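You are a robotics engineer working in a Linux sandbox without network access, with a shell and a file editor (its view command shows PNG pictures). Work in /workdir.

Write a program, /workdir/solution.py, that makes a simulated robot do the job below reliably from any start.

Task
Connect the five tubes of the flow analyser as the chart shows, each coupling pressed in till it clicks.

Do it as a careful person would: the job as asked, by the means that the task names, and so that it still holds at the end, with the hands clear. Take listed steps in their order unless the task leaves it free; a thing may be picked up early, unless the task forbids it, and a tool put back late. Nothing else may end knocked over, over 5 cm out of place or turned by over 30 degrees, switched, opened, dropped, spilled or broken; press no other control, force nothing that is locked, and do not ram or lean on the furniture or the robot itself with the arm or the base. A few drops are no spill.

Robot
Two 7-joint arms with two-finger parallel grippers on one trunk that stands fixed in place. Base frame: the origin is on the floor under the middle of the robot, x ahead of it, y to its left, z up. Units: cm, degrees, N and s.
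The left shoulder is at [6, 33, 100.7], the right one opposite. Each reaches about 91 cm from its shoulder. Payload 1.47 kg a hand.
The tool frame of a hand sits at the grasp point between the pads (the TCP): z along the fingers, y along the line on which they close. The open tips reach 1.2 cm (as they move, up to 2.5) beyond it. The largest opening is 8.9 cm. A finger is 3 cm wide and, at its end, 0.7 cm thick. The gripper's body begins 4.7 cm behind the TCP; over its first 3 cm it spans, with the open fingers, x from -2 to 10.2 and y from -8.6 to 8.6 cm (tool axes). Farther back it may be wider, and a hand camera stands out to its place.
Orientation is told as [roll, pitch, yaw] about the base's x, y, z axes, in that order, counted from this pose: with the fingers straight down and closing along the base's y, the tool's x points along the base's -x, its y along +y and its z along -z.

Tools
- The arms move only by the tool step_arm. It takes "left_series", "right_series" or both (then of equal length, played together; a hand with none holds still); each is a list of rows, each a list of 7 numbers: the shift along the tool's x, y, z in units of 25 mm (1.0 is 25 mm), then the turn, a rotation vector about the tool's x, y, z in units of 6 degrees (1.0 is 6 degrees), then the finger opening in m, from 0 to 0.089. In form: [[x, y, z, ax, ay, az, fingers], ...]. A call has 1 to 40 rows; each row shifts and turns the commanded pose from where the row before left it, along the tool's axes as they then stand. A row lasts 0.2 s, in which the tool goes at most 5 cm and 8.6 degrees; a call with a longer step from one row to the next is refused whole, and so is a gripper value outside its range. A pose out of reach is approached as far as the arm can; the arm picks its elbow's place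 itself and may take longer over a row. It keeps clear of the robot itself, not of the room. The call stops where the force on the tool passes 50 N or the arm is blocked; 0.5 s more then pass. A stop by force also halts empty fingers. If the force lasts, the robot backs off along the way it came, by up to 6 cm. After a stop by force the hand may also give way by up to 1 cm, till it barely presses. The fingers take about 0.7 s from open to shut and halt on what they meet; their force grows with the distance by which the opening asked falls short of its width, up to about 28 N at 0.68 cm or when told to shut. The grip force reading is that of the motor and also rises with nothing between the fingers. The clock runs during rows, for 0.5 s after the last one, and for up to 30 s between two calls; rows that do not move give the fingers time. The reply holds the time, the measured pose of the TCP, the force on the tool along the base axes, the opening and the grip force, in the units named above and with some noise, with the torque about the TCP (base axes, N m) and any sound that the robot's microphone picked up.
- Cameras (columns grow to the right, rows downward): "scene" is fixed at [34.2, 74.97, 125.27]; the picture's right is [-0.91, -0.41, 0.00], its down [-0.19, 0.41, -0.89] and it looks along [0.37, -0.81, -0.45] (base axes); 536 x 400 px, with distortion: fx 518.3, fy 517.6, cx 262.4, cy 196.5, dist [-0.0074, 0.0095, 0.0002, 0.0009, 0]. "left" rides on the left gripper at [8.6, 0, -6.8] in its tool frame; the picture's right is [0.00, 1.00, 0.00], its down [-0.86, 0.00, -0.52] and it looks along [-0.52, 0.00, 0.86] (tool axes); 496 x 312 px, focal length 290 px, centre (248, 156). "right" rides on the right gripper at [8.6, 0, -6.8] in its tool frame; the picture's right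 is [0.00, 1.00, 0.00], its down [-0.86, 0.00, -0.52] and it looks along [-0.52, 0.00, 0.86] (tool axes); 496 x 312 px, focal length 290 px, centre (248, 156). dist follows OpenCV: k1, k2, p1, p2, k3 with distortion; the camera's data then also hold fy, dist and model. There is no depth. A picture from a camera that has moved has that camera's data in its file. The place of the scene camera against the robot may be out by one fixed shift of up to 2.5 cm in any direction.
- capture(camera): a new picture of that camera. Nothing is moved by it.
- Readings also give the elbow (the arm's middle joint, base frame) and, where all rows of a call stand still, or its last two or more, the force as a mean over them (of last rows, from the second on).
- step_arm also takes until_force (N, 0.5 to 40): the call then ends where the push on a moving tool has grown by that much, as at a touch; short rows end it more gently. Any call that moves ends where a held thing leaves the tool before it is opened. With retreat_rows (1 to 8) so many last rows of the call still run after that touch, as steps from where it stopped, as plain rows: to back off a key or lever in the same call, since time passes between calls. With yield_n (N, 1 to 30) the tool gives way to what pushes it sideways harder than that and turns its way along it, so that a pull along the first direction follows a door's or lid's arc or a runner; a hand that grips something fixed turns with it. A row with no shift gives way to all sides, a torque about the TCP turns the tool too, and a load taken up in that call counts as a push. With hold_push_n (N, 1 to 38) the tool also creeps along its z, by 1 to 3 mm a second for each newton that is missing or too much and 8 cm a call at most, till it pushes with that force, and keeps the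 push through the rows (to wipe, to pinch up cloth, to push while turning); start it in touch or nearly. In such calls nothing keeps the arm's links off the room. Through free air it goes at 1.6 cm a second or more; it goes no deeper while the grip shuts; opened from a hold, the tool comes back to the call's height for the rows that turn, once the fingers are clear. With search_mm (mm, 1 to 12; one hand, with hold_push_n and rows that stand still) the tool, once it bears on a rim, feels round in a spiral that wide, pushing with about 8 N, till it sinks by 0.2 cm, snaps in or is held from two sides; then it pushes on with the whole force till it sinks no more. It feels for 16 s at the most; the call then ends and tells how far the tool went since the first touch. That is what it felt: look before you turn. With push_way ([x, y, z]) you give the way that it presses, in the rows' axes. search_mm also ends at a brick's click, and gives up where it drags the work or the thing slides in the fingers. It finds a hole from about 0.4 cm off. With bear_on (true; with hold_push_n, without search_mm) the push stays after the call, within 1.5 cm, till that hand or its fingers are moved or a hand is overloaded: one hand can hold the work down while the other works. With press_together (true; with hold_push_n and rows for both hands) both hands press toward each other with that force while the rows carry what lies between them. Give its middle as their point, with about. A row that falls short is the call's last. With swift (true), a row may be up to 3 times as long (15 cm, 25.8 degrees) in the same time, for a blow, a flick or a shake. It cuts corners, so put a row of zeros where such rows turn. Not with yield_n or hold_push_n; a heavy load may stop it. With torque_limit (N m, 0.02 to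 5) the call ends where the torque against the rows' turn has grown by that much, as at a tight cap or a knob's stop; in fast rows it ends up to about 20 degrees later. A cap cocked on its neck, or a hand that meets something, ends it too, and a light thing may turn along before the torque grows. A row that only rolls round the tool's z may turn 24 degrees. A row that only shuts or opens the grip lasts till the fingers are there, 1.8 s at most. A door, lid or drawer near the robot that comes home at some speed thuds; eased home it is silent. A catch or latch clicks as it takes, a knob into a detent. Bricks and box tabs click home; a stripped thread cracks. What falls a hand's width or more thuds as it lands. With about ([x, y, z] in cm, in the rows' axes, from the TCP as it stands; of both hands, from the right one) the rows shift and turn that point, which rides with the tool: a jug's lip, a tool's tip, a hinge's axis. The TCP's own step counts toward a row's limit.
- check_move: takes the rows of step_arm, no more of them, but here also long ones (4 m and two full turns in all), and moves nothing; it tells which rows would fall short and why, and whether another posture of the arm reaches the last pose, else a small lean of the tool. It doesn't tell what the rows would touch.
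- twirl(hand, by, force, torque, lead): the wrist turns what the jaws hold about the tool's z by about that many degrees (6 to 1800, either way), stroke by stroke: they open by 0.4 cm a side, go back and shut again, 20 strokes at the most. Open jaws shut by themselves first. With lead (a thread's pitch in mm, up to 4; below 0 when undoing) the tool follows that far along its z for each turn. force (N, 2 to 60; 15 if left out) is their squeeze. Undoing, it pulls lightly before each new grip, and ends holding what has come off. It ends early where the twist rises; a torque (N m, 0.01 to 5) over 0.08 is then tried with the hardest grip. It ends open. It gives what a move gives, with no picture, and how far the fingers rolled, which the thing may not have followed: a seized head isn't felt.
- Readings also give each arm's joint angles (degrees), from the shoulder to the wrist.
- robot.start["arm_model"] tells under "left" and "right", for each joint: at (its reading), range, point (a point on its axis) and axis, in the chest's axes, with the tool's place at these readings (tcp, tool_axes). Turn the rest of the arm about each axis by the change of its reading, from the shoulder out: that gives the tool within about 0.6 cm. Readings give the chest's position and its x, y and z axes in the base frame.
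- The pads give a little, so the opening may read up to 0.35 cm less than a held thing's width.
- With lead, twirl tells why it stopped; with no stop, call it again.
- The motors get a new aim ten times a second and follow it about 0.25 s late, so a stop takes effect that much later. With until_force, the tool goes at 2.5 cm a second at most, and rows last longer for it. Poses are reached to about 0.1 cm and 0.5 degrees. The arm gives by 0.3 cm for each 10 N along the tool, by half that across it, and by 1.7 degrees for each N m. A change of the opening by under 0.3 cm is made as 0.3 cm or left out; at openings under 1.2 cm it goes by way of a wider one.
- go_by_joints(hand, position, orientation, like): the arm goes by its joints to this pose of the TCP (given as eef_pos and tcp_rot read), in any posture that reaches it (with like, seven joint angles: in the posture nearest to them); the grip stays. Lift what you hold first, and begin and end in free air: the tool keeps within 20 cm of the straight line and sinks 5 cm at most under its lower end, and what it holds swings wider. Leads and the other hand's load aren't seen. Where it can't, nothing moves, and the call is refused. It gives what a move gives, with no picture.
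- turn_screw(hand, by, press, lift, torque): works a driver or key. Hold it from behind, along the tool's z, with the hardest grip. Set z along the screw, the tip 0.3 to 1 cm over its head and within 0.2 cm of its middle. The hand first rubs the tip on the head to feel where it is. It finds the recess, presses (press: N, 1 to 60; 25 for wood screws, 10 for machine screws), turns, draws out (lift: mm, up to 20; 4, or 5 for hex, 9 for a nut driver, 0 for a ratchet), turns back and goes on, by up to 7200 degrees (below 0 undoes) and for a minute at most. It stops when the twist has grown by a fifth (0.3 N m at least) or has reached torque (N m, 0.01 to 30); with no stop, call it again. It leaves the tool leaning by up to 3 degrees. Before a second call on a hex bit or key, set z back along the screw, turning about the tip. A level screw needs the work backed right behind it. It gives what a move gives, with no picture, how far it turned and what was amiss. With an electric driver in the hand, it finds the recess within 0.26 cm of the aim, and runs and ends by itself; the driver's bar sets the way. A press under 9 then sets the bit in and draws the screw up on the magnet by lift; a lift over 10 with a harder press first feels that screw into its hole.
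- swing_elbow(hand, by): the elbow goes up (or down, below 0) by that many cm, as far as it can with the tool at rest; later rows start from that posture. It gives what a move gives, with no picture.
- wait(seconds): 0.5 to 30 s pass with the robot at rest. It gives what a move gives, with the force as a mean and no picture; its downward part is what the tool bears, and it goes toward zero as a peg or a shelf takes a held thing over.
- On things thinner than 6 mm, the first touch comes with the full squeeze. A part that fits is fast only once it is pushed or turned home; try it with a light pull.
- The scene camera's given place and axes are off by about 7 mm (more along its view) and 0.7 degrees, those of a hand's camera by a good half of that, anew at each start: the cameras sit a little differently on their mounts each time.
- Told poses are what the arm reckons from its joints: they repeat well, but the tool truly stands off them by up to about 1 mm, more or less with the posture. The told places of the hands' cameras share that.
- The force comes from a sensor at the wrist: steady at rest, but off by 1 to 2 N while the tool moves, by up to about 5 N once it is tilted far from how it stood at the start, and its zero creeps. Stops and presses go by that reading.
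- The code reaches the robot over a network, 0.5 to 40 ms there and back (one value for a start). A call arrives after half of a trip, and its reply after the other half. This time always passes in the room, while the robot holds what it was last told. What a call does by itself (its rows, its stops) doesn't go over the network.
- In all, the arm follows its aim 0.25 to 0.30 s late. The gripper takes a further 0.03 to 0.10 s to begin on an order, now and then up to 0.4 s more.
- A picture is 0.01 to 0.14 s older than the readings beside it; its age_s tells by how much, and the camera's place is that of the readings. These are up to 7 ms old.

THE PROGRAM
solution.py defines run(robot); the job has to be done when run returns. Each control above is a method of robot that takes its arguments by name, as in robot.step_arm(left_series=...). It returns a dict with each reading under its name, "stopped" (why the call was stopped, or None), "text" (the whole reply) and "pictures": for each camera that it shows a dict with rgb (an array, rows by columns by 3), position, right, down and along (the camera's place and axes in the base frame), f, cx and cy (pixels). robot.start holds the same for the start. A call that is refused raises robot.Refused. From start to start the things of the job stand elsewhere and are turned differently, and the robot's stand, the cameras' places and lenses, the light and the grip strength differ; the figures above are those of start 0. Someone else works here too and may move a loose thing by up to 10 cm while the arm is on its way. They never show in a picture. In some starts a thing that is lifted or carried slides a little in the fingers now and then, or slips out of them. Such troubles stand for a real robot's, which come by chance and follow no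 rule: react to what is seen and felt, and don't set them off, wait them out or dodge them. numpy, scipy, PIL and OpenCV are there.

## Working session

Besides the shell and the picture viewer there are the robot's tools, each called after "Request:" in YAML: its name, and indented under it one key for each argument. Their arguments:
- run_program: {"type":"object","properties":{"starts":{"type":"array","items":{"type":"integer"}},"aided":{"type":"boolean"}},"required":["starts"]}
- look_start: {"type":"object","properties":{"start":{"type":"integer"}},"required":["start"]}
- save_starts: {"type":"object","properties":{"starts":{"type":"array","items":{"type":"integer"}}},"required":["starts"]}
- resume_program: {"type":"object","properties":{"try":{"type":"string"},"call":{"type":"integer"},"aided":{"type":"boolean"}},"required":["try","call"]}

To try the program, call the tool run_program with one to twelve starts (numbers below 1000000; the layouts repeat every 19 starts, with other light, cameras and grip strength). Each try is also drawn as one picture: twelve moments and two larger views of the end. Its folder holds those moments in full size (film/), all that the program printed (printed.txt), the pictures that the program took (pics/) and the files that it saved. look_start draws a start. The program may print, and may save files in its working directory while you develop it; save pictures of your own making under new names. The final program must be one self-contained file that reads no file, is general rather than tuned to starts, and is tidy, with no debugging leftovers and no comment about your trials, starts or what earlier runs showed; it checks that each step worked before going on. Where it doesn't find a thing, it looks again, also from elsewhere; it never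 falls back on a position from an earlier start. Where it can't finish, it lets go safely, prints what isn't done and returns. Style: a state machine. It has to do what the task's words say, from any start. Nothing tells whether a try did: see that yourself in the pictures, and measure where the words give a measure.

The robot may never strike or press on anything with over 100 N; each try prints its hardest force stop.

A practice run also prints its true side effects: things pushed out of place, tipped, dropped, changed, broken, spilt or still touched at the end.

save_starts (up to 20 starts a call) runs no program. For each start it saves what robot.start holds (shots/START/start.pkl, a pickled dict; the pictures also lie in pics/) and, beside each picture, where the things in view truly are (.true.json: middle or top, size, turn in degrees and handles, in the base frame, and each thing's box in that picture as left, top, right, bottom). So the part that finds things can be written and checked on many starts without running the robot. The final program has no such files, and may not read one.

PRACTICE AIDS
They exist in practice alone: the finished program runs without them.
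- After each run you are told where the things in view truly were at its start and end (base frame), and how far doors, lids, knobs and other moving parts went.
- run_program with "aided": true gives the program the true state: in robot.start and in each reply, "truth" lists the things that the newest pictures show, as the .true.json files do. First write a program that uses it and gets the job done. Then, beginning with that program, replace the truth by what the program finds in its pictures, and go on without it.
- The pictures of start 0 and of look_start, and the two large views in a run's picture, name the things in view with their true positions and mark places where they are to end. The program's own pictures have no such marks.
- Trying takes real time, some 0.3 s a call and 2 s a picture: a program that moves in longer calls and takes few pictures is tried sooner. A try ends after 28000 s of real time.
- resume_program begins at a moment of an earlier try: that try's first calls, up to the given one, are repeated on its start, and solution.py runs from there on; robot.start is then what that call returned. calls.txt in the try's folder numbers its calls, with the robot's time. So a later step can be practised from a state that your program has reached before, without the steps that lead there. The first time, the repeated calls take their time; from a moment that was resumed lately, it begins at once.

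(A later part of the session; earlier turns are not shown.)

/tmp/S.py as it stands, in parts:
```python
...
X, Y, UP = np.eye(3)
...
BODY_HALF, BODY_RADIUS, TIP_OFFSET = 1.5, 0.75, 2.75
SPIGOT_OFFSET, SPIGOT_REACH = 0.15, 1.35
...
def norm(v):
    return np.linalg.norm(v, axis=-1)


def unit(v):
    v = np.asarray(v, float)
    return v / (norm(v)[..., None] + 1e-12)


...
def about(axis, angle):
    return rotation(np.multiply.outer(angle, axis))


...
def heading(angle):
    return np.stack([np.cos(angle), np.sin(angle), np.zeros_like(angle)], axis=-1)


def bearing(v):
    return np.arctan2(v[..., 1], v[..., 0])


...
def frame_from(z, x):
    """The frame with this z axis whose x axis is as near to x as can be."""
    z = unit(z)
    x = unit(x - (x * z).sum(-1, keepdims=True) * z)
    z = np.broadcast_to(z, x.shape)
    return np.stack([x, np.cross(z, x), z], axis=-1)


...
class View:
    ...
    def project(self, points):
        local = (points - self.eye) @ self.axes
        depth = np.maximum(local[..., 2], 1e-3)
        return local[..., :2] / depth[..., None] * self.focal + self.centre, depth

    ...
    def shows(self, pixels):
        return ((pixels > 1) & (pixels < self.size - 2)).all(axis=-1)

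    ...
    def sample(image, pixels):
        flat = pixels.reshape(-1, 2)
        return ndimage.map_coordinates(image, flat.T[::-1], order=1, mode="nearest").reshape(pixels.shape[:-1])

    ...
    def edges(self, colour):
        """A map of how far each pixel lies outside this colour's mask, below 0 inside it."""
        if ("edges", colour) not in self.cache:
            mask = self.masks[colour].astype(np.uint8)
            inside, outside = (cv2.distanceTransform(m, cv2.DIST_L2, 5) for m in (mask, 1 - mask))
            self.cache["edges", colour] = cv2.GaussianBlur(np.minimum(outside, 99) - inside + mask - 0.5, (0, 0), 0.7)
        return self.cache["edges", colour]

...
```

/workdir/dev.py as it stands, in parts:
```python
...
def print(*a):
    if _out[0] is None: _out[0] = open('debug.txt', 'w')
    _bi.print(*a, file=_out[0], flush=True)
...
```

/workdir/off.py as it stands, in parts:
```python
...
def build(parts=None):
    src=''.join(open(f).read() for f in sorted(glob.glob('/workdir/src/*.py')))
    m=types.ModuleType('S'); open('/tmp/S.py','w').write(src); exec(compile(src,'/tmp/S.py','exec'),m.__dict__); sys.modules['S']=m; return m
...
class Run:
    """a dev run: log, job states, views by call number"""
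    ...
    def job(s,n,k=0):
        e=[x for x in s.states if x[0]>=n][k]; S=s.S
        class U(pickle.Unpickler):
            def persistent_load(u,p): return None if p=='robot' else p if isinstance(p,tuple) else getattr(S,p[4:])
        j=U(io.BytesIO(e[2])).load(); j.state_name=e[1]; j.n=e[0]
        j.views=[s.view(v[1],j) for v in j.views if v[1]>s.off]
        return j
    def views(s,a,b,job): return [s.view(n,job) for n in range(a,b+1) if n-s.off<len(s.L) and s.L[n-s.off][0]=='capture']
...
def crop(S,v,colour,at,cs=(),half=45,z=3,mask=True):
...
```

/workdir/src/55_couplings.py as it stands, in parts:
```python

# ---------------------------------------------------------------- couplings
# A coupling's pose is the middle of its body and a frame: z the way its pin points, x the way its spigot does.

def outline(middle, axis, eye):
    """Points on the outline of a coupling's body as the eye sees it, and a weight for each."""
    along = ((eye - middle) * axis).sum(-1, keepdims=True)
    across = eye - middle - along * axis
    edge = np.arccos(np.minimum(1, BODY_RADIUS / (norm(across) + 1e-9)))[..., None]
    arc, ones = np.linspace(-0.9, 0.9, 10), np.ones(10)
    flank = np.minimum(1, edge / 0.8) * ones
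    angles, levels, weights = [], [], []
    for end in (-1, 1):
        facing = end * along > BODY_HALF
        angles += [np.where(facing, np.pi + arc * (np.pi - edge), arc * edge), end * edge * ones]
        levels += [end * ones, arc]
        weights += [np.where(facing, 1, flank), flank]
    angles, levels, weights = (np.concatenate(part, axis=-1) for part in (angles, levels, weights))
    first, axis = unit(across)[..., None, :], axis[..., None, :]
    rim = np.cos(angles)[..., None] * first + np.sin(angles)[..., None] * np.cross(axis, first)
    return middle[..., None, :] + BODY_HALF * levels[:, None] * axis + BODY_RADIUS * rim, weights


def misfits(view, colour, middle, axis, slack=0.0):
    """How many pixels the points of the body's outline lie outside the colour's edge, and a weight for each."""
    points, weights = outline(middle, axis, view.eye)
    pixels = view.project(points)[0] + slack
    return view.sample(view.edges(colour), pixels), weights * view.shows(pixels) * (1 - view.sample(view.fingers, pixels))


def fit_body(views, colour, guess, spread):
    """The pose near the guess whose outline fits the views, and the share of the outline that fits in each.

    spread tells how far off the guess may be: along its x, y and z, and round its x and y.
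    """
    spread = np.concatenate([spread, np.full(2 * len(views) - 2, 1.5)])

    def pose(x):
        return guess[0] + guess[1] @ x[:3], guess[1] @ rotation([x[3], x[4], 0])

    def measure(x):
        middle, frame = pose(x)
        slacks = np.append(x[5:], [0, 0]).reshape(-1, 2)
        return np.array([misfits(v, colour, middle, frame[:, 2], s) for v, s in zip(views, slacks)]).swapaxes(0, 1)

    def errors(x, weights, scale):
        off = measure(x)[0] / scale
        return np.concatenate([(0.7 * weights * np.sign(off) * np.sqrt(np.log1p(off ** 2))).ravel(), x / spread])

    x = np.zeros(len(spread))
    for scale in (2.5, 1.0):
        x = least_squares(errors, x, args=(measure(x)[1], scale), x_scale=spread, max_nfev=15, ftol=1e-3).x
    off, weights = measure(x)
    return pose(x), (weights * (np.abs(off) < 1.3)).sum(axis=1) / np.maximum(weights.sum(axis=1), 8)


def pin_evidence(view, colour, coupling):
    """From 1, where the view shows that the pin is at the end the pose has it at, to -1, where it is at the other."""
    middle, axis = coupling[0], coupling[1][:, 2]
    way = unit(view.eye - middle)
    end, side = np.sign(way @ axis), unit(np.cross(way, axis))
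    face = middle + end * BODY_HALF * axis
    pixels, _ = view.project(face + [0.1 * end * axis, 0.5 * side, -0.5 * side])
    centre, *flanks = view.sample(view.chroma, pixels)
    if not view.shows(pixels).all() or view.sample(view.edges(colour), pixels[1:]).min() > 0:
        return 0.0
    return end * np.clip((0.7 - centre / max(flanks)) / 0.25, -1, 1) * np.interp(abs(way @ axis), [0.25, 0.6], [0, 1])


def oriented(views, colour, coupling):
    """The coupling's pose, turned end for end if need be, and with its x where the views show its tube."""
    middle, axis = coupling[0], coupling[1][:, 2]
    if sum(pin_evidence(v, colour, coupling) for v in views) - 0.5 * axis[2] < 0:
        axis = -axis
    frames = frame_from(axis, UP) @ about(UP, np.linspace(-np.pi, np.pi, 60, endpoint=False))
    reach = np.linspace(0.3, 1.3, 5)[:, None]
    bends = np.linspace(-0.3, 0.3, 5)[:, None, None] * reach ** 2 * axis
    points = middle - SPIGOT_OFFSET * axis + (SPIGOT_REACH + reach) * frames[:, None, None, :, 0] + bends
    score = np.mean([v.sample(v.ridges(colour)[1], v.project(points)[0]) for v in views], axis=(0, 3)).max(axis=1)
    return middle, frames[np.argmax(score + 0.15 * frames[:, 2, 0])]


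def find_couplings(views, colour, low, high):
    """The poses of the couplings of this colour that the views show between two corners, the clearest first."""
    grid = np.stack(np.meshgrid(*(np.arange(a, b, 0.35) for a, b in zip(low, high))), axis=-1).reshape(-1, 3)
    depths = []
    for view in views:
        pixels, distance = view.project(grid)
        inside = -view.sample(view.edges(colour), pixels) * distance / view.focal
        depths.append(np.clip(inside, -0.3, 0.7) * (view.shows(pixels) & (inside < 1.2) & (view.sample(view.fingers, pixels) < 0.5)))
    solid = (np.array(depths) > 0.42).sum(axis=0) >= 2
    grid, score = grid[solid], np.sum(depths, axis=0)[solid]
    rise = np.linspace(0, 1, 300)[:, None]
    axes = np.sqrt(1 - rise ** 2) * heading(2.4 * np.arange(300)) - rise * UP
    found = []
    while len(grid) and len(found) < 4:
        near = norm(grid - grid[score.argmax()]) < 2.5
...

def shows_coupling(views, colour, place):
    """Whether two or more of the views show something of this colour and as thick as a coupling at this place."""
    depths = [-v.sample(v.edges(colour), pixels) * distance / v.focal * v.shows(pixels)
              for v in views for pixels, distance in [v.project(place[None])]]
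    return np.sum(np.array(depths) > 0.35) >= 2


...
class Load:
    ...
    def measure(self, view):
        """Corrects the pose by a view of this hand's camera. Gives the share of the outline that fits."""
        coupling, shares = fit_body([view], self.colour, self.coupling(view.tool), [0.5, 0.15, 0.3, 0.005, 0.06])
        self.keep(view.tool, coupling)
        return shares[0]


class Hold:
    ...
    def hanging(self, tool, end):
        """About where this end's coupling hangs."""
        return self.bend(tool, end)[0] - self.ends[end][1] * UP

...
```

View /workdir/v/a.png

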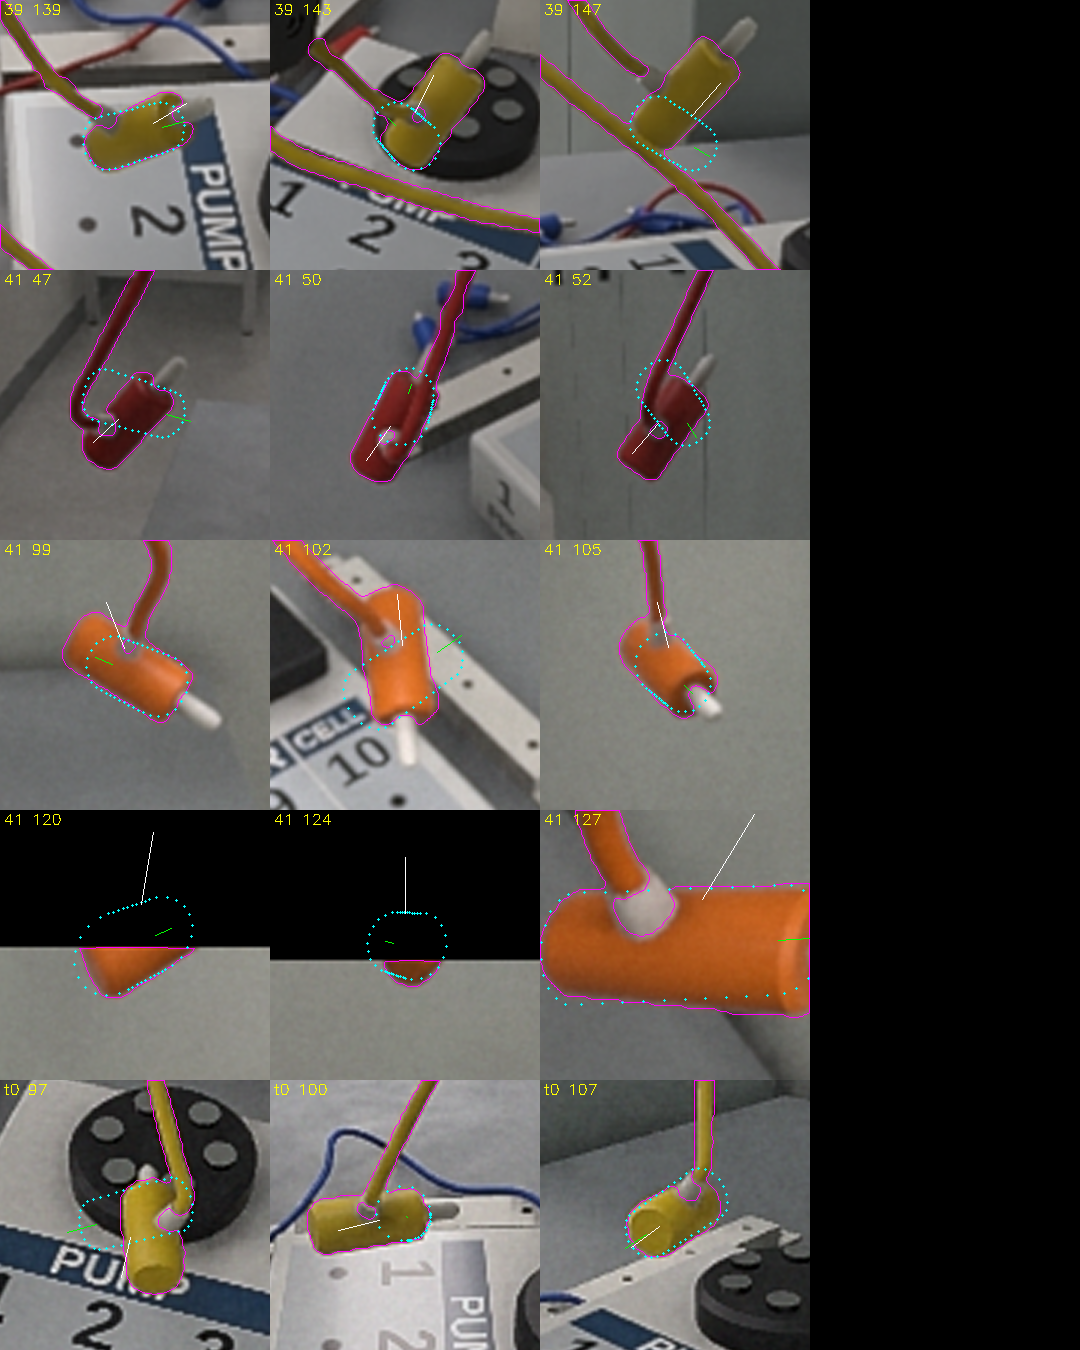

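```bash
cd /workdir; python3 - <<'E'
f='/workdir/src/55_couplings.py'; s=open(f).read()
a=s.index('def pin_evidence'); b=s.index('def shows_coupling')
s=s[:a]+'''def pin_evidence(view, colour, coupling):
    """From 1, where the view shows that the pin is at the end the pose has it at, to -1, where it is at the other."""
    middle, axis = coupling[0], coupling[1][:, 2]
    way = unit(view.eye - middle)
    end, side, facing = np.sign(way @ axis), unit(np.cross(way, axis)), abs(way @ axis)
    face, _ = view.project(middle + end * BODY_HALF * axis + [0.1 * end * axis, 0.5 * side, -0.5 * side])
    if not view.shows(face).all() or view.sample(view.edges(colour), face[1:]).min() > 0.5:
        return 0.0
    centre, *flanks = view.sample(view.chroma, face)
    on_face = end * np.clip((0.7 - centre / max(flanks)) / 0.25, -1, 1)
    lengths = BODY_HALF + np.linspace(0.6, 1.0, 4)
    strips = middle + np.array([lengths, -lengths])[..., None, None] * axis + np.linspace(-0.6, 0.6, 7)[:, None] * side
    grey = view.sample(view.grey, view.project(strips)[0]).mean(axis=1)
    stub = np.abs(grey[:, 2:5, None] - grey[:, None, [0, 6]]).min(axis=2).max(axis=1) / grey.mean(axis=1)
    in_profile = np.clip((stub[0] - stub[1]) / 0.15, -1, 1)
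    return on_face * np.interp(facing, [0.25, 0.6], [0, 1]) + in_profile * np.interp(facing, [0.4, 0.7], [0.5, 0])


def oriented(views, colour, coupling):
    """The coupling's pose, turned end for end if need be, and with its x where the views show its pale spigot."""
    middle, axis = coupling[0], coupling[1][:, 2]
    if sum(pin_evidence(v, colour, coupling) for v in views) < 0:
        axis = -axis
    frames = frame_from(axis, UP) @ about(UP, np.linspace(-np.pi, np.pi, 72, endpoint=False))
    ways = frames[:, :, 0]
    score = 0.1 * ways[:, 2]
    for view in views:
        spigot, tube = (view.project(middle - SPIGOT_OFFSET * axis + ways[:, None] * reach[:, None])[0]
                        for reach in (np.linspace(0.8, 1.15, 3), np.linspace(1.5, 1.9, 3)))
        in_front = np.clip(3 * ways @ unit(view.eye - middle), 0, 1)
        notch = np.clip(view.sample(view.edges(colour), spigot) + 1.5, 0, 1).mean(axis=1)
        rooted = np.clip(1.5 - view.sample(view.edges(colour), tube), 0, 1).mean(axis=1)
        hidden = 1 - np.clip(3 * ways @ unit(view.eye - middle) + 2, 0, 1)
        score += view.shows(spigot).all() * (np.maximum(notch, 0.9 * hidden) * (1 + 0.3 * in_front) + rooted)
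    return middle, frames[ndimage.uniform_filter1d(score, 5, mode="wrap").argmax()]


def find_couplings(views, colour, low, high):
    """The couplings of this colour that the views show between two corners, each with the number of views that fit it."""
    grid = np.stack(np.meshgrid(*(np.arange(a, b, 0.35) for a, b in zip(low, high))), axis=-1).reshape(-1, 3)
    depths = []
    for view in views:
        pixels, distance = view.project(grid)
        inside = -view.sample(view.edges(colour), pixels) * distance / view.focal
        shown = view.shows(pixels) & (view.sample(view.fingers, pixels) < 0.5)
        depths.append(np.clip(inside, -0.3, 0.6) * (shown & (inside < 1.2)))
    solid = (np.array(depths) > 0.4).sum(axis=0) >= 2
    grid, score = grid[solid], np.sum(depths, axis=0)[solid]
    rise = np.linspace(0, 1, 150)[:, None]
    axes = np.repeat(np.sqrt(1 - rise ** 2) * heading(2.4 * np.arange(150)) - rise * UP, 5, axis=0)
    shifts = axes * np.tile(np.linspace(-1, 1, 5), 150)[:, None]
    found = []
    for _ in range(3):
        if not len(grid):
            break
        near = norm(grid - grid[score.argmax()]) < 2.8
        middles = grid[near & (score > 0.7 * score.max())].mean(axis=0) + shifts
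        grid, score = grid[~near], score[~near]
        tried = [misfits(v, colour, middles, axes) for v in views]
        cost = sum((weights * (np.minimum(np.abs(off), 6) - 3)).sum(axis=1) for off, weights in tried)
        fits = []
        while len(fits) < 3 and not any(np.min(shares) > GOOD_FIT for _, shares in fits):
            best = cost.argmin()
            cost[np.abs(axes @ axes[best]) > 0.88] = np.inf
            fits.append(fit_body(views, colour, (middles[best], frame_from(axes[best], UP)), [1, 1, 1, 0.5, 0.5]))
        coupling, shares = max(fits, key=lambda fit: fit[1].sum())
        if np.sum(shares > GOOD_FIT) >= 2:
            found.append((oriented(views, colour, coupling), np.sum(shares > GOOD_FIT)))
    return found


'''+s[b:]
s=s.replace('''
def outline(''','''
GOOD_FIT = 0.72


def outline(''',1)
s=s.replace('np.maximum(weights.sum(axis=1), 8)','np.maximum(weights.sum(axis=1), 0.7 * whole)').replace('''    off, weights = measure(x)
''','''    off, weights = measure(x)
    whole = np.array([outline(pose(x)[0], pose(x)[1][:, 2], view.eye)[1].sum() for view in views])
''')
open(f,'w').write(s)
E
cat > t_fit.py <<'E'
from off import *
import time
S=build(); ims=[]; lab=[]
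def true(v,col,c):
    T=[t for w in v for t in (w.truth or []) if t['name']==col+' coupling']
    if not T: return ''
    t=min(T,key=lambda t:S.norm(np.array(t['centre'])-c[0])); mid=np.array(t['centre'])-0.3*c[1][:,0]-0.62*c[1][:,2]
    return 'err %s tilt %.0f/%s yaw %+.0f'%((c[0]-mid)@c[1],np.degrees(np.arccos(-c[1][2,2])),t.get('tilt'),(np.degrees(S.bearing(c[1][:,1]))-t['yaw']+90)%180-90)
for name in sys.argv[1:]:
    R=Run(S,name)
    for i,(n,st,_) in enumerate(R.states[:-1]):
        if st!='inspect': continue
        j=R.job(n,[x[1] for x in R.states if x[0]>=n].index('inspect')); V=R.views(n+1,R.states[i+1][0],j); col=j.hold.colour
        if len(V)<2: continue
        g=j.hold.hanging(j.rig.pose(j.hold.hand),0) if j.coupling is None else j.coupling[0]; t=time.time()
        F=S.find_couplings(V,col,g-[10,10,8],g+[10,10,12])
        print(name[-3:],n,col,len(V),'%.1fs'%(time.time()-t))
        for c,k in F: print('    ',k,c[0]-g,true(V,col,c),np.array([S.pin_evidence(v,col,c) for v in V]))
        if F:
            c=min(F,key=lambda f:S.norm(f[0][0]-g))[0]
            for v in V[-3:]: ims.append(crop(S,v,col,c[0],[c],half=36,z=3,mask=False)); lab.append('%s %d'%(name[-2:],v.n))
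grid(ims,'v/a.png',9,0.9,labels=lab)
E
python3 t_fit.py 016_start0 016_start39 016_start41
```

```text
rt0 46 yellow 3 0.2s
     3 [ 2.31 -0.91  2.34] err [ 0.02 -0.05 -0.06] tilt 85/81 yaw -1 [ 0.88  1.   -0.5 ]
rt0 57 yellow 3 0.2s
     3 [ 0.35 -0.64 -0.17] err [-0.02 -0.02  0.14] tilt 79/81 yaw +1 [1.  1.  0.5]
rt0 93 yellow 3 0.4s
     3 [-2.07 -1.37  1.95] err [-0.15  0.05  0.28] tilt 81/84 yaw +3 [1.   0.66 1.  ]
     3 [-2.03 -1.35  1.95] err [-0.15  0.05  0.33] tilt 81/84 yaw +3 [1.   0.69 1.  ]
rt0 142 yellow 3 0.6s
     3 [2.95 1.61 0.77] err [-0.19 -0.18  0.18] tilt 102/102 yaw -5 [ 0.99  1.   -0.09]
     2 [  4.8  -11.26  -6.53] err [-1.19  0.06 -0.04] tilt 105/1 yaw -41 [ 0.96  1.   -0.33]
rt0 152 yellow 3 0.6s
     3 [ 4.66 -8.11 -8.89] err [ 0.21 -0.    0.11] tilt 3/3 yaw -50 [1.   0.59 1.  ]
     3 [ 3.97 -3.26  0.49] err [-0.01  0.06  0.26] tilt 110/110 yaw -2 [0.42 0.5  0.78]
     2 [ 4.42 -7.07 -8.23] err [-0.47 -0.04 -0.84] tilt 18/3 yaw -48 [1.   1.05 0.  ]
t39 47 yellow 3 0.4s
     3 [0.35 1.89 7.2 ] err [ 0.08 -0.02 -0.04] tilt 20/21 yaw +1 [0.78 0.5  1.16]
t39 59 yellow 3 0.2s
     3 [ 0.15 -0.12  0.02] err [ 0.12  0.08 -0.07] tilt 21/21 yaw -0 [1.04 0.31 1.  ]
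t39 136 yellow 3 0.8s
     3 [ 2.93 -1.39  2.44] err [-0.   -0.01  0.01] tilt 142/141 yaw -2 [1.   0.57 0.8 ]
     2 [  2.25 -10.51  -4.44] err [ 0.12 -0.07  0.13] tilt 2/1 yaw -1 [1.   1.   1.06]
     2 [ 3.08 -0.41  1.05] err [ 1.26 -1.23  2.38] tilt 59/141 yaw -23 [1. 1. 1.]
t39 150 yellow 3 0.4s
     3 [ 0.35 -2.29  0.77] err [ 0.01 -0.05 -0.05] tilt 120/120 yaw -3 [0.38 1.   1.  ]
t41 45 red 3 0.5s
     3 [ 6.32 -5.33  4.66] err [-0.11 -0.07  0.04] tilt 76/77 yaw -3 [0.5  1.12 0.5 ]
     3 [-1.99  2.25  2.65] err [-0.08 -0.01  0.17] tilt 141/140 yaw +3 [0.99 0.44 0.5 ]
t41 97 orange 3 0.4s
     3 [-1.12  0.31  6.76] err [ 0.22 -0.21  0.13] tilt 71/68 yaw +1 [0.5  0.97 1.  ]
t41 117 orange 3 0.7s
     3 [0.23 0.1  0.44] err [ 0.22 -0.21  0.07] tilt 69/68 yaw -3 [1.01 0.5  0.52]
```

View /workdir/v/a.png

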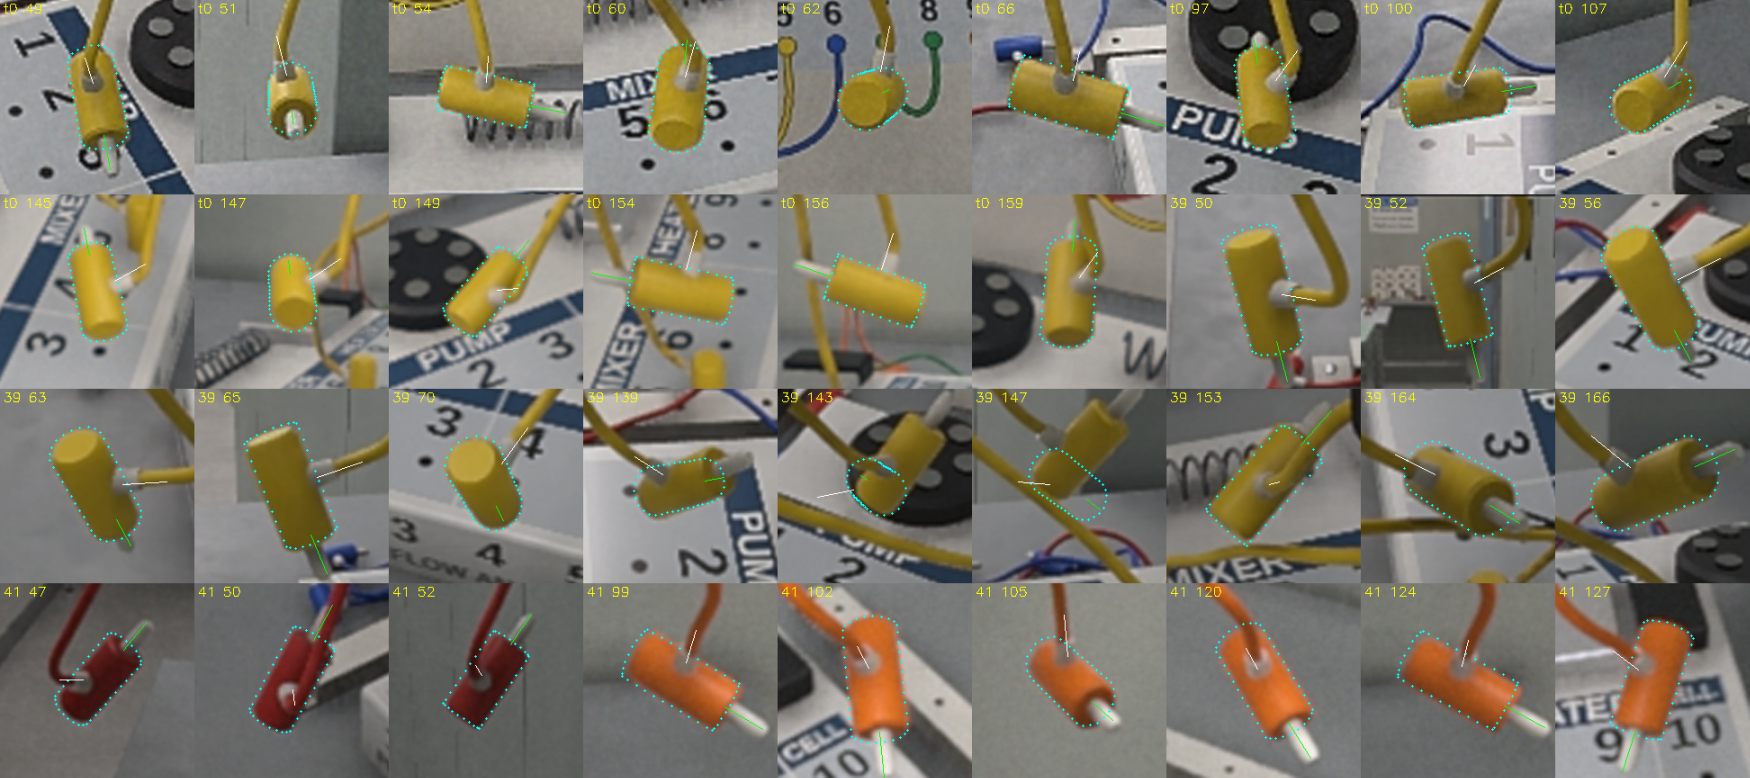

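```bash
cd /workdir && wc -l src/*.py && cat src/00_head.py src/10_math.py src/20_arm.py
```

```text
   62 src/00_head.py
   93 src/10_math.py
  152 src/20_arm.py
  200 src/30_rig.py
  104 src/40_view.py
  167 src/45_analyser.py
  208 src/50_tubes.py
  207 src/55_couplings.py
  545 src/60_job.py
 1738 total
"""Connects the five tubes of the flow analyser as its chart shows.

One hand pinches a tube and lifts it, so that its couplings hang free. The other hand takes
each coupling by its top end, sets it over its port and presses it in till it clicks.
Lengths are in cm and angles in radians, unless a name says otherwise.
"""
import itertools

import cv2
import numpy as np
from scipy import ndimage, sparse
from scipy.optimize import least_squares
from scipy.sparse.csgraph import connected_components, dijkstra, minimum_spanning_tree
from scipy.spatial import cKDTree
from scipy.spatial.transform import Rotation

HANDS = ("left", "right")
OTHER = {"left": "right", "right": "left"}
SIDE = {"left": 1.0, "right": -1.0}
COLOURS = ("red", "orange", "yellow", "green", "blue")
X, Y, UP = np.eye(3)

# The analyser, measured from the middle of its row of ports (back, left, up).
PORT_PITCH = 4.0
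PORTS = np.array([[0.0, (4.5 - k) * PORT_PITCH, 0.0] for k in range(10)])
TABLE_LEVEL, TABLE_EDGE = -5.0, -13.5
FIXTURES = {
    "table": ((TABLE_EDGE - 2, -50, -80), (70, 50, TABLE_LEVEL)),
    "wall": ((-100, -200, -80), (100, -51, 150)),
    "cabinet": ((0, 52, -80), (100, 200, 150)),
    "case": ((-2.75, -20.8, -6), (14.0, 20.8, 0)),
    "pump": ((6.5, 10.5, -1), (13.5, 17.5, 1.8)),
    "coil": ((8.8, -6.5, -1), (11.5, 6.5, 2.3)),
    "heater and cell": ((7.0, -19.9, -1), (13.0, -8.4, 2.6)),
    "left rail": ((-3.0, 25.2, -6), (24.3, 27.7, -2.9)),
    "right rail": ((-1.0, -27.7, -6), (16.8, -25.2, -2.9)),
    "feet": ((4.5, -23.3, -6), (6.9, 23.3, -4.5)),
    "left rail's feet": ((-5.0, 25.2, -6), (26.3, 27.7, -4.5)),
    "right rail's feet": ((-3.0, -27.7, -6), (19.0, -25.2, -4.5)),
}
GROUNDS = ["table", "case", "left rail", "right rail"]

# The chart, measured from the middle of its row of dots (into the board, left, up its slope).
CHART_PITCH, CHART_LEAN = 3.78, np.radians(30)
CHART_BOARD = (0, -21.2, -14.6), (12, 21.2, 16)

# A coupling, measured from the middle of its body, and its tube.
BODY_HALF, BODY_RADIUS, TIP_OFFSET = 1.5, 0.75, 2.75
SPIGOT_OFFSET, SPIGOT_REACH = 0.15, 1.35
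TUBE_LENGTH, TUBE_RADIUS = 30.0, 0.19
SEATED_DEPTH = 1.15

# The hand, in its tool frame.
FINGER_TIP = 2.47
CAMERA_AT = np.array([8.6, 0.0, -6.8])
CAMERA_AXES = np.array([[0.0, -0.856, -0.517], [1.0, 0.0, 0.0], [0.0, -0.517, 0.856]])
FINGERS_DOWN = np.diag([-1.0, 1.0, -1.0])


class Setback(Exception):
    """A step didn't work out, and the job has to take stock."""


# ---------------------------------------------------------------- geometry

def norm(v):
    return np.linalg.norm(v, axis=-1)


def unit(v):
    v = np.asarray(v, float)
    return v / (norm(v)[..., None] + 1e-12)


def rotation(vector):
    return Rotation.from_rotvec(np.array(vector, float)).as_matrix()


def about(axis, angle):
    return rotation(np.multiply.outer(angle, axis))


def tipping(a, b):
    """The least rotation that takes the direction a to the direction b."""
    normal = np.cross(a, b)
    return rotation(unit(normal) * np.arctan2(norm(normal), (a * b).sum(-1))[..., None])


def apply(frame, v):
    return np.einsum("...ij,...j->...i", frame, v)


def turn_between(a, b):
    """The rotation vector, in base axes, that takes the frame a to the frame b."""
    return Rotation.from_matrix(b @ np.swapaxes(a, -1, -2)).as_rotvec()


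def heading(angle):
    return np.stack([np.cos(angle), np.sin(angle), np.zeros_like(angle)], axis=-1)


def bearing(v):
    return np.arctan2(v[..., 1], v[..., 0])


def wrap(angle):
    return (angle + np.pi) % (2 * np.pi) - np.pi


def frame_from(z, x):
    """The frame with this z axis whose x axis is as near to x as can be."""
    z = unit(z)
    x = unit(x - (x * z).sum(-1, keepdims=True) * z)
    z = np.broadcast_to(z, x.shape)
    return np.stack([x, np.cross(z, x), z], axis=-1)


def frame_from_angles(degrees):
    return Rotation.from_euler("xyz", degrees, degrees=True).as_matrix() @ FINGERS_DOWN


def angles_from_frame(frame):
    m = frame @ FINGERS_DOWN
    roll = np.arctan2(m[2, 1], m[2, 2])
    m = m @ rotation([-roll, 0, 0])
    return np.degrees([roll, np.arctan2(-m[2, 0], m[2, 2]), np.arctan2(-m[0, 1], m[1, 1])])


def camera_pose(eye, target, top):
    """The tool pose whose camera looks from eye at target, with top upward in the picture."""
    axes = frame_from(np.asarray(target) - eye, -np.asarray(top, float))
    camera = np.stack([-axes[..., 1], axes[..., 0], axes[..., 2]], axis=-1)
    frame = camera @ unit(CAMERA_AXES).T
    return eye - frame @ CAMERA_AT, frame


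def pick(poses, index):
    return poses[0][index], poses[1][index]


def backed(pose, distance):
    """The pose this far back along its z."""
    return pose[0] - distance * pose[1][..., 2], pose[1]


def between(start, goal, share, roll=0.0):
    """The pose at this share of the straight way from start to goal, with this roll about its z on the way."""
    turn = turn_between(start[1], goal[1] @ about(UP, -roll))
    return start[0] + share * (goal[0] - start[0]), rotation(share * turn) @ start[1] @ about(UP, share * roll)


def segment_distance(points, a, b):
    share = np.clip((points - a) @ (b - a) / ((b - a) @ (b - a) + 1e-9), 0, 1)
    return norm(points - a - share[..., None] * (b - a))


# ---------------------------------------------------------------- the arms and the room

def hand_balls(opening):
    """Balls (x, y, z, radius in the tool frame) that fill a hand with this opening."""
    pad, knuckle = opening / 2, 3.9 + 0.45 * opening
    balls = [(9.2, 0, -8.3, 1.9), (6.4, 0, -10.3, 1.3), (-4.0, 0, -10.2, 2.4),
             (0, 0, -16, 4.0), (0, 0, -20, 4.0), (0, 0, -25.5, 4.4)]
    for s in (-1, 1):
        balls += [(0, s * 2.8, -7.3, 2.7), (0, s * 1.8, -12, 3.8), (0, s * knuckle, -4.5, 1.4),
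                  (0, s * (pad + knuckle + 0.7) / 2, -2.9, 1.4)]
        for x in (-1, 1):
            balls += [(1.2 * x, s * (pad + 0.33), FINGER_TIP - 0.33, 0.33),
                      (0.9 * x, s * (pad + 0.65), 0.7, 0.65), (0.9 * x, s * (pad + 0.7), -0.9, 0.7)]
    return np.array(balls, float)


def string_of_balls(a, b, radius):
    return np.insert(np.linspace(a, b, 2 + int(norm(b - a) / 2)), 3, radius, axis=1)


def place_balls(balls, pos, frame):
    return pos[..., None, :] + balls[:, :3] @ np.swapaxes(frame, -1, -2)


class Arm:
    """Kinematics and bulk of one arm, for many postures at a time."""

    LINK_RADII = np.array([6.0, 5.5, 5.5, 5.2, 5.2, 5.0, 5.0, 5.0, 5.0, 4.5, 4.5, 4.8])

    def __init__(self, model, chest, chest_axes):
        base = np.array(chest_axes, float).T
        self.at = np.radians(model["at"])
        self.low, self.high = np.radians(model["range"]).T
        self.point = np.array(model["point"]) @ base.T + chest
        self.axis = unit(np.array(model["axis"]) @ base.T)
        self.skew = np.array([np.cross(np.eye(3), a) for a in self.axis])
        self.tcp = base @ model["tcp"] + chest
        self.frame = Rotation.from_matrix(base @ np.array(model["tool_axes"]).T).as_matrix()
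        self.shoulder = self.point[0]
        self.mirror = np.sign(self.axis[0, 2])

    def forward(self, q):
        """Tool positions, tool frames, and a point and the direction of each joint's axis."""
        n = len(q)
        turn, shift = np.tile(np.eye(3), (n, 1, 1)), np.zeros((n, 3))
        points, axes = np.empty((n, 7, 3)), np.empty((n, 7, 3))
        sin, cos = np.sin(q - self.at)[..., None, None], np.cos(q - self.at)[..., None, None]
        for i, skew in enumerate(self.skew):
            points[:, i], axes[:, i] = turn @ self.point[i] + shift, turn @ self.axis[i]
            turn = turn @ (np.eye(3) + sin[:, i] * skew + (1 - cos[:, i]) * (skew @ skew))
            shift = points[:, i] - turn @ self.point[i]
        return turn @ self.tcp + shift, turn @ self.frame, points, axes

    def inverse(self, pos, frame, q, steps, swivel=None):
        """Postures near q that reach the poses, and which of them do. The third joint is drawn to swivel."""
        for k in range(steps + 1):
            at, turned, points, axes = self.forward(q)
            error = np.hstack([pos - at, 20 * turn_between(turned, frame)])
            size = norm(error)
            if k == steps:
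                return q, size < 0.2
            columns = np.concatenate([np.cross(axes, at[:, None] - points), 20 * axes], axis=2)
            jacobian = columns.transpose(0, 2, 1)
            drift = np.zeros_like(q)
            if swivel is not None and k < steps - 5:
                drift[:, 2] = 0.3 * (swivel - q[:, 2])
            wanted = error[..., None] - jacobian @ drift[..., None]
            damped = jacobian @ columns + (0.1 + size)[:, None, None] * np.eye(6)
            change = drift + (columns @ np.linalg.solve(damped, wanted))[..., 0]
            change *= np.minimum(1, 0.4 / (np.abs(change).max(axis=1, keepdims=True) + 1e-9))
            q = np.clip(q + change, self.low, self.high)

    def postures(self, pos, frame, swivels=(-55, -25, 0, 30)):
        """Elbow-up postures that reach the poses, and for each the index of its pose."""
        index = np.repeat(np.arange(len(pos)), len(swivels))
        swivel = np.tile(np.radians(swivels), len(pos))
        pos, frame = pos[index], frame[index]
        q = np.tile(np.radians([0.0, 20, 0, 100, 0, 60, 0]), (len(pos), 1))
        q[:, 0] = bearing(pos - 25 * frame[:, :, 2] - self.shoulder) * self.mirror - 0.7 * swivel
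        q[:, 2] = swivel
        _, turned, _, axes = self.forward(q)
        x = (tipping(frame[:, :, 2], turned[:, :, 2]) @ frame)[:, :, 0]
        q[:, 6] = np.arctan2((np.cross(turned[:, :, 0], x) * axes[:, 6]).sum(1), (turned[:, :, 0] * x).sum(1))
        q, reached = self.inverse(pos, frame, np.clip(q, self.low, self.high), 32, swivel)
        return q[reached], index[reached]

    def follow(self, q, goal, count, roll=0.0):
        """The postures that straight moves from the postures q to the goals pass through, and which moves are made."""
        start, way, made = self.forward(q)[:2], [], np.ones(len(q), bool)
        for share in np.arange(1, count + 1) / count:
            after, reached = self.inverse(*between(start, goal, share, roll), q, 4)
            made &= reached & (np.abs(after - q).max(axis=1) < 0.8)
            q = after
            way.append(q)
        return np.stack(way, axis=1), made

    def strain(self, q):
        """A cost for postures that are near a joint's limit or nearly stretched."""
        room = np.minimum(q - self.low, self.high - q)
        return (np.maximum(0, 1 - room / np.radians([25, 25, 25, 75, 25, 25, 25])) ** 2).sum(-1)

    def balls(self, q, opening):
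        """Centres and radii of balls that fill the arm and its hand."""
        pos, frame, points, axes = self.forward(q)
        shoulder, elbow, wrist = points[:, 0], points[:, 3], points[:, 4]
        out, upper, hinge, fore, flank = (self.mirror * s * axes[:, i] for i, s in zip(range(1, 6), (-1, 1, -1, 1, -1)))
        crook = wrist - 34.25 * fore
        links = [shoulder + 10 * upper - 8 * out, shoulder + 19 * upper, elbow, elbow + 5 * hinge, elbow + 10 * hinge,
                 (elbow + crook) / 2 + 10 * hinge + 5 * fore, crook + 10 * fore + 8 * hinge, crook + 11 * fore,
                 crook + 19 * fore, wrist - 8 * fore + 5 * flank, wrist + 8 * flank, wrist]
        hand = hand_balls(opening)
        centres = np.concatenate([np.stack(links, axis=1), place_balls(hand, pos, frame)], axis=1)
        return centres, np.concatenate([self.LINK_RADII, hand[:, 3]])


class Room:
    """The things that the arms keep clear of, as named boxes."""

    def __init__(self):
        self.boxes = {}

    def put(self, name, low, high, origin=np.zeros(3), axes=np.eye(3)):
        low, high = np.array(low, float), np.array(high, float)
        self.boxes[name] = (origin + axes @ (low + high) / 2, axes, (high - low) / 2)

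    def distances(self, points, names=None):
        """The signed distance of each point from each box, along a new last axis."""
        out = []
        for name in names or self.boxes:
            centre, axes, half = self.boxes[name]
            beyond = np.abs((points - centre) @ axes) - half
            out.append(norm(np.maximum(beyond, 0)) + np.minimum(beyond.max(axis=-1), 0))
        return np.stack(out, axis=-1)

    def hides(self, name, eye, points):
        """Whether this box stands between the eye and each point."""
        centre, axes, half = self.boxes[name]
        start, way = (eye - centre) @ axes, (points - eye) @ axes + 1e-9
        near, far = (-half - start) / way, (half - start) / way
        enters, leaves = np.minimum(near, far).max(axis=-1), np.maximum(near, far).min(axis=-1)
        return (enters < leaves) & (enters < 1) & (leaves > 0)

    def gaps(self, centres, radii, names=None):
        return (self.distances(centres, names) - radii[:, None]).min(axis=-2)


def gap_between(balls, others):
    (a, ra), (b, rb) = balls, others
    squares = (a * a).sum(-1)[..., None] + (b * b).sum(-1)[..., None, :] - 2 * a @ np.swapaxes(b, -1, -2)
    return (np.sqrt(np.maximum(squares, 0)) - ra[:, None] - rb).min(axis=(-1, -2), initial=99)
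```

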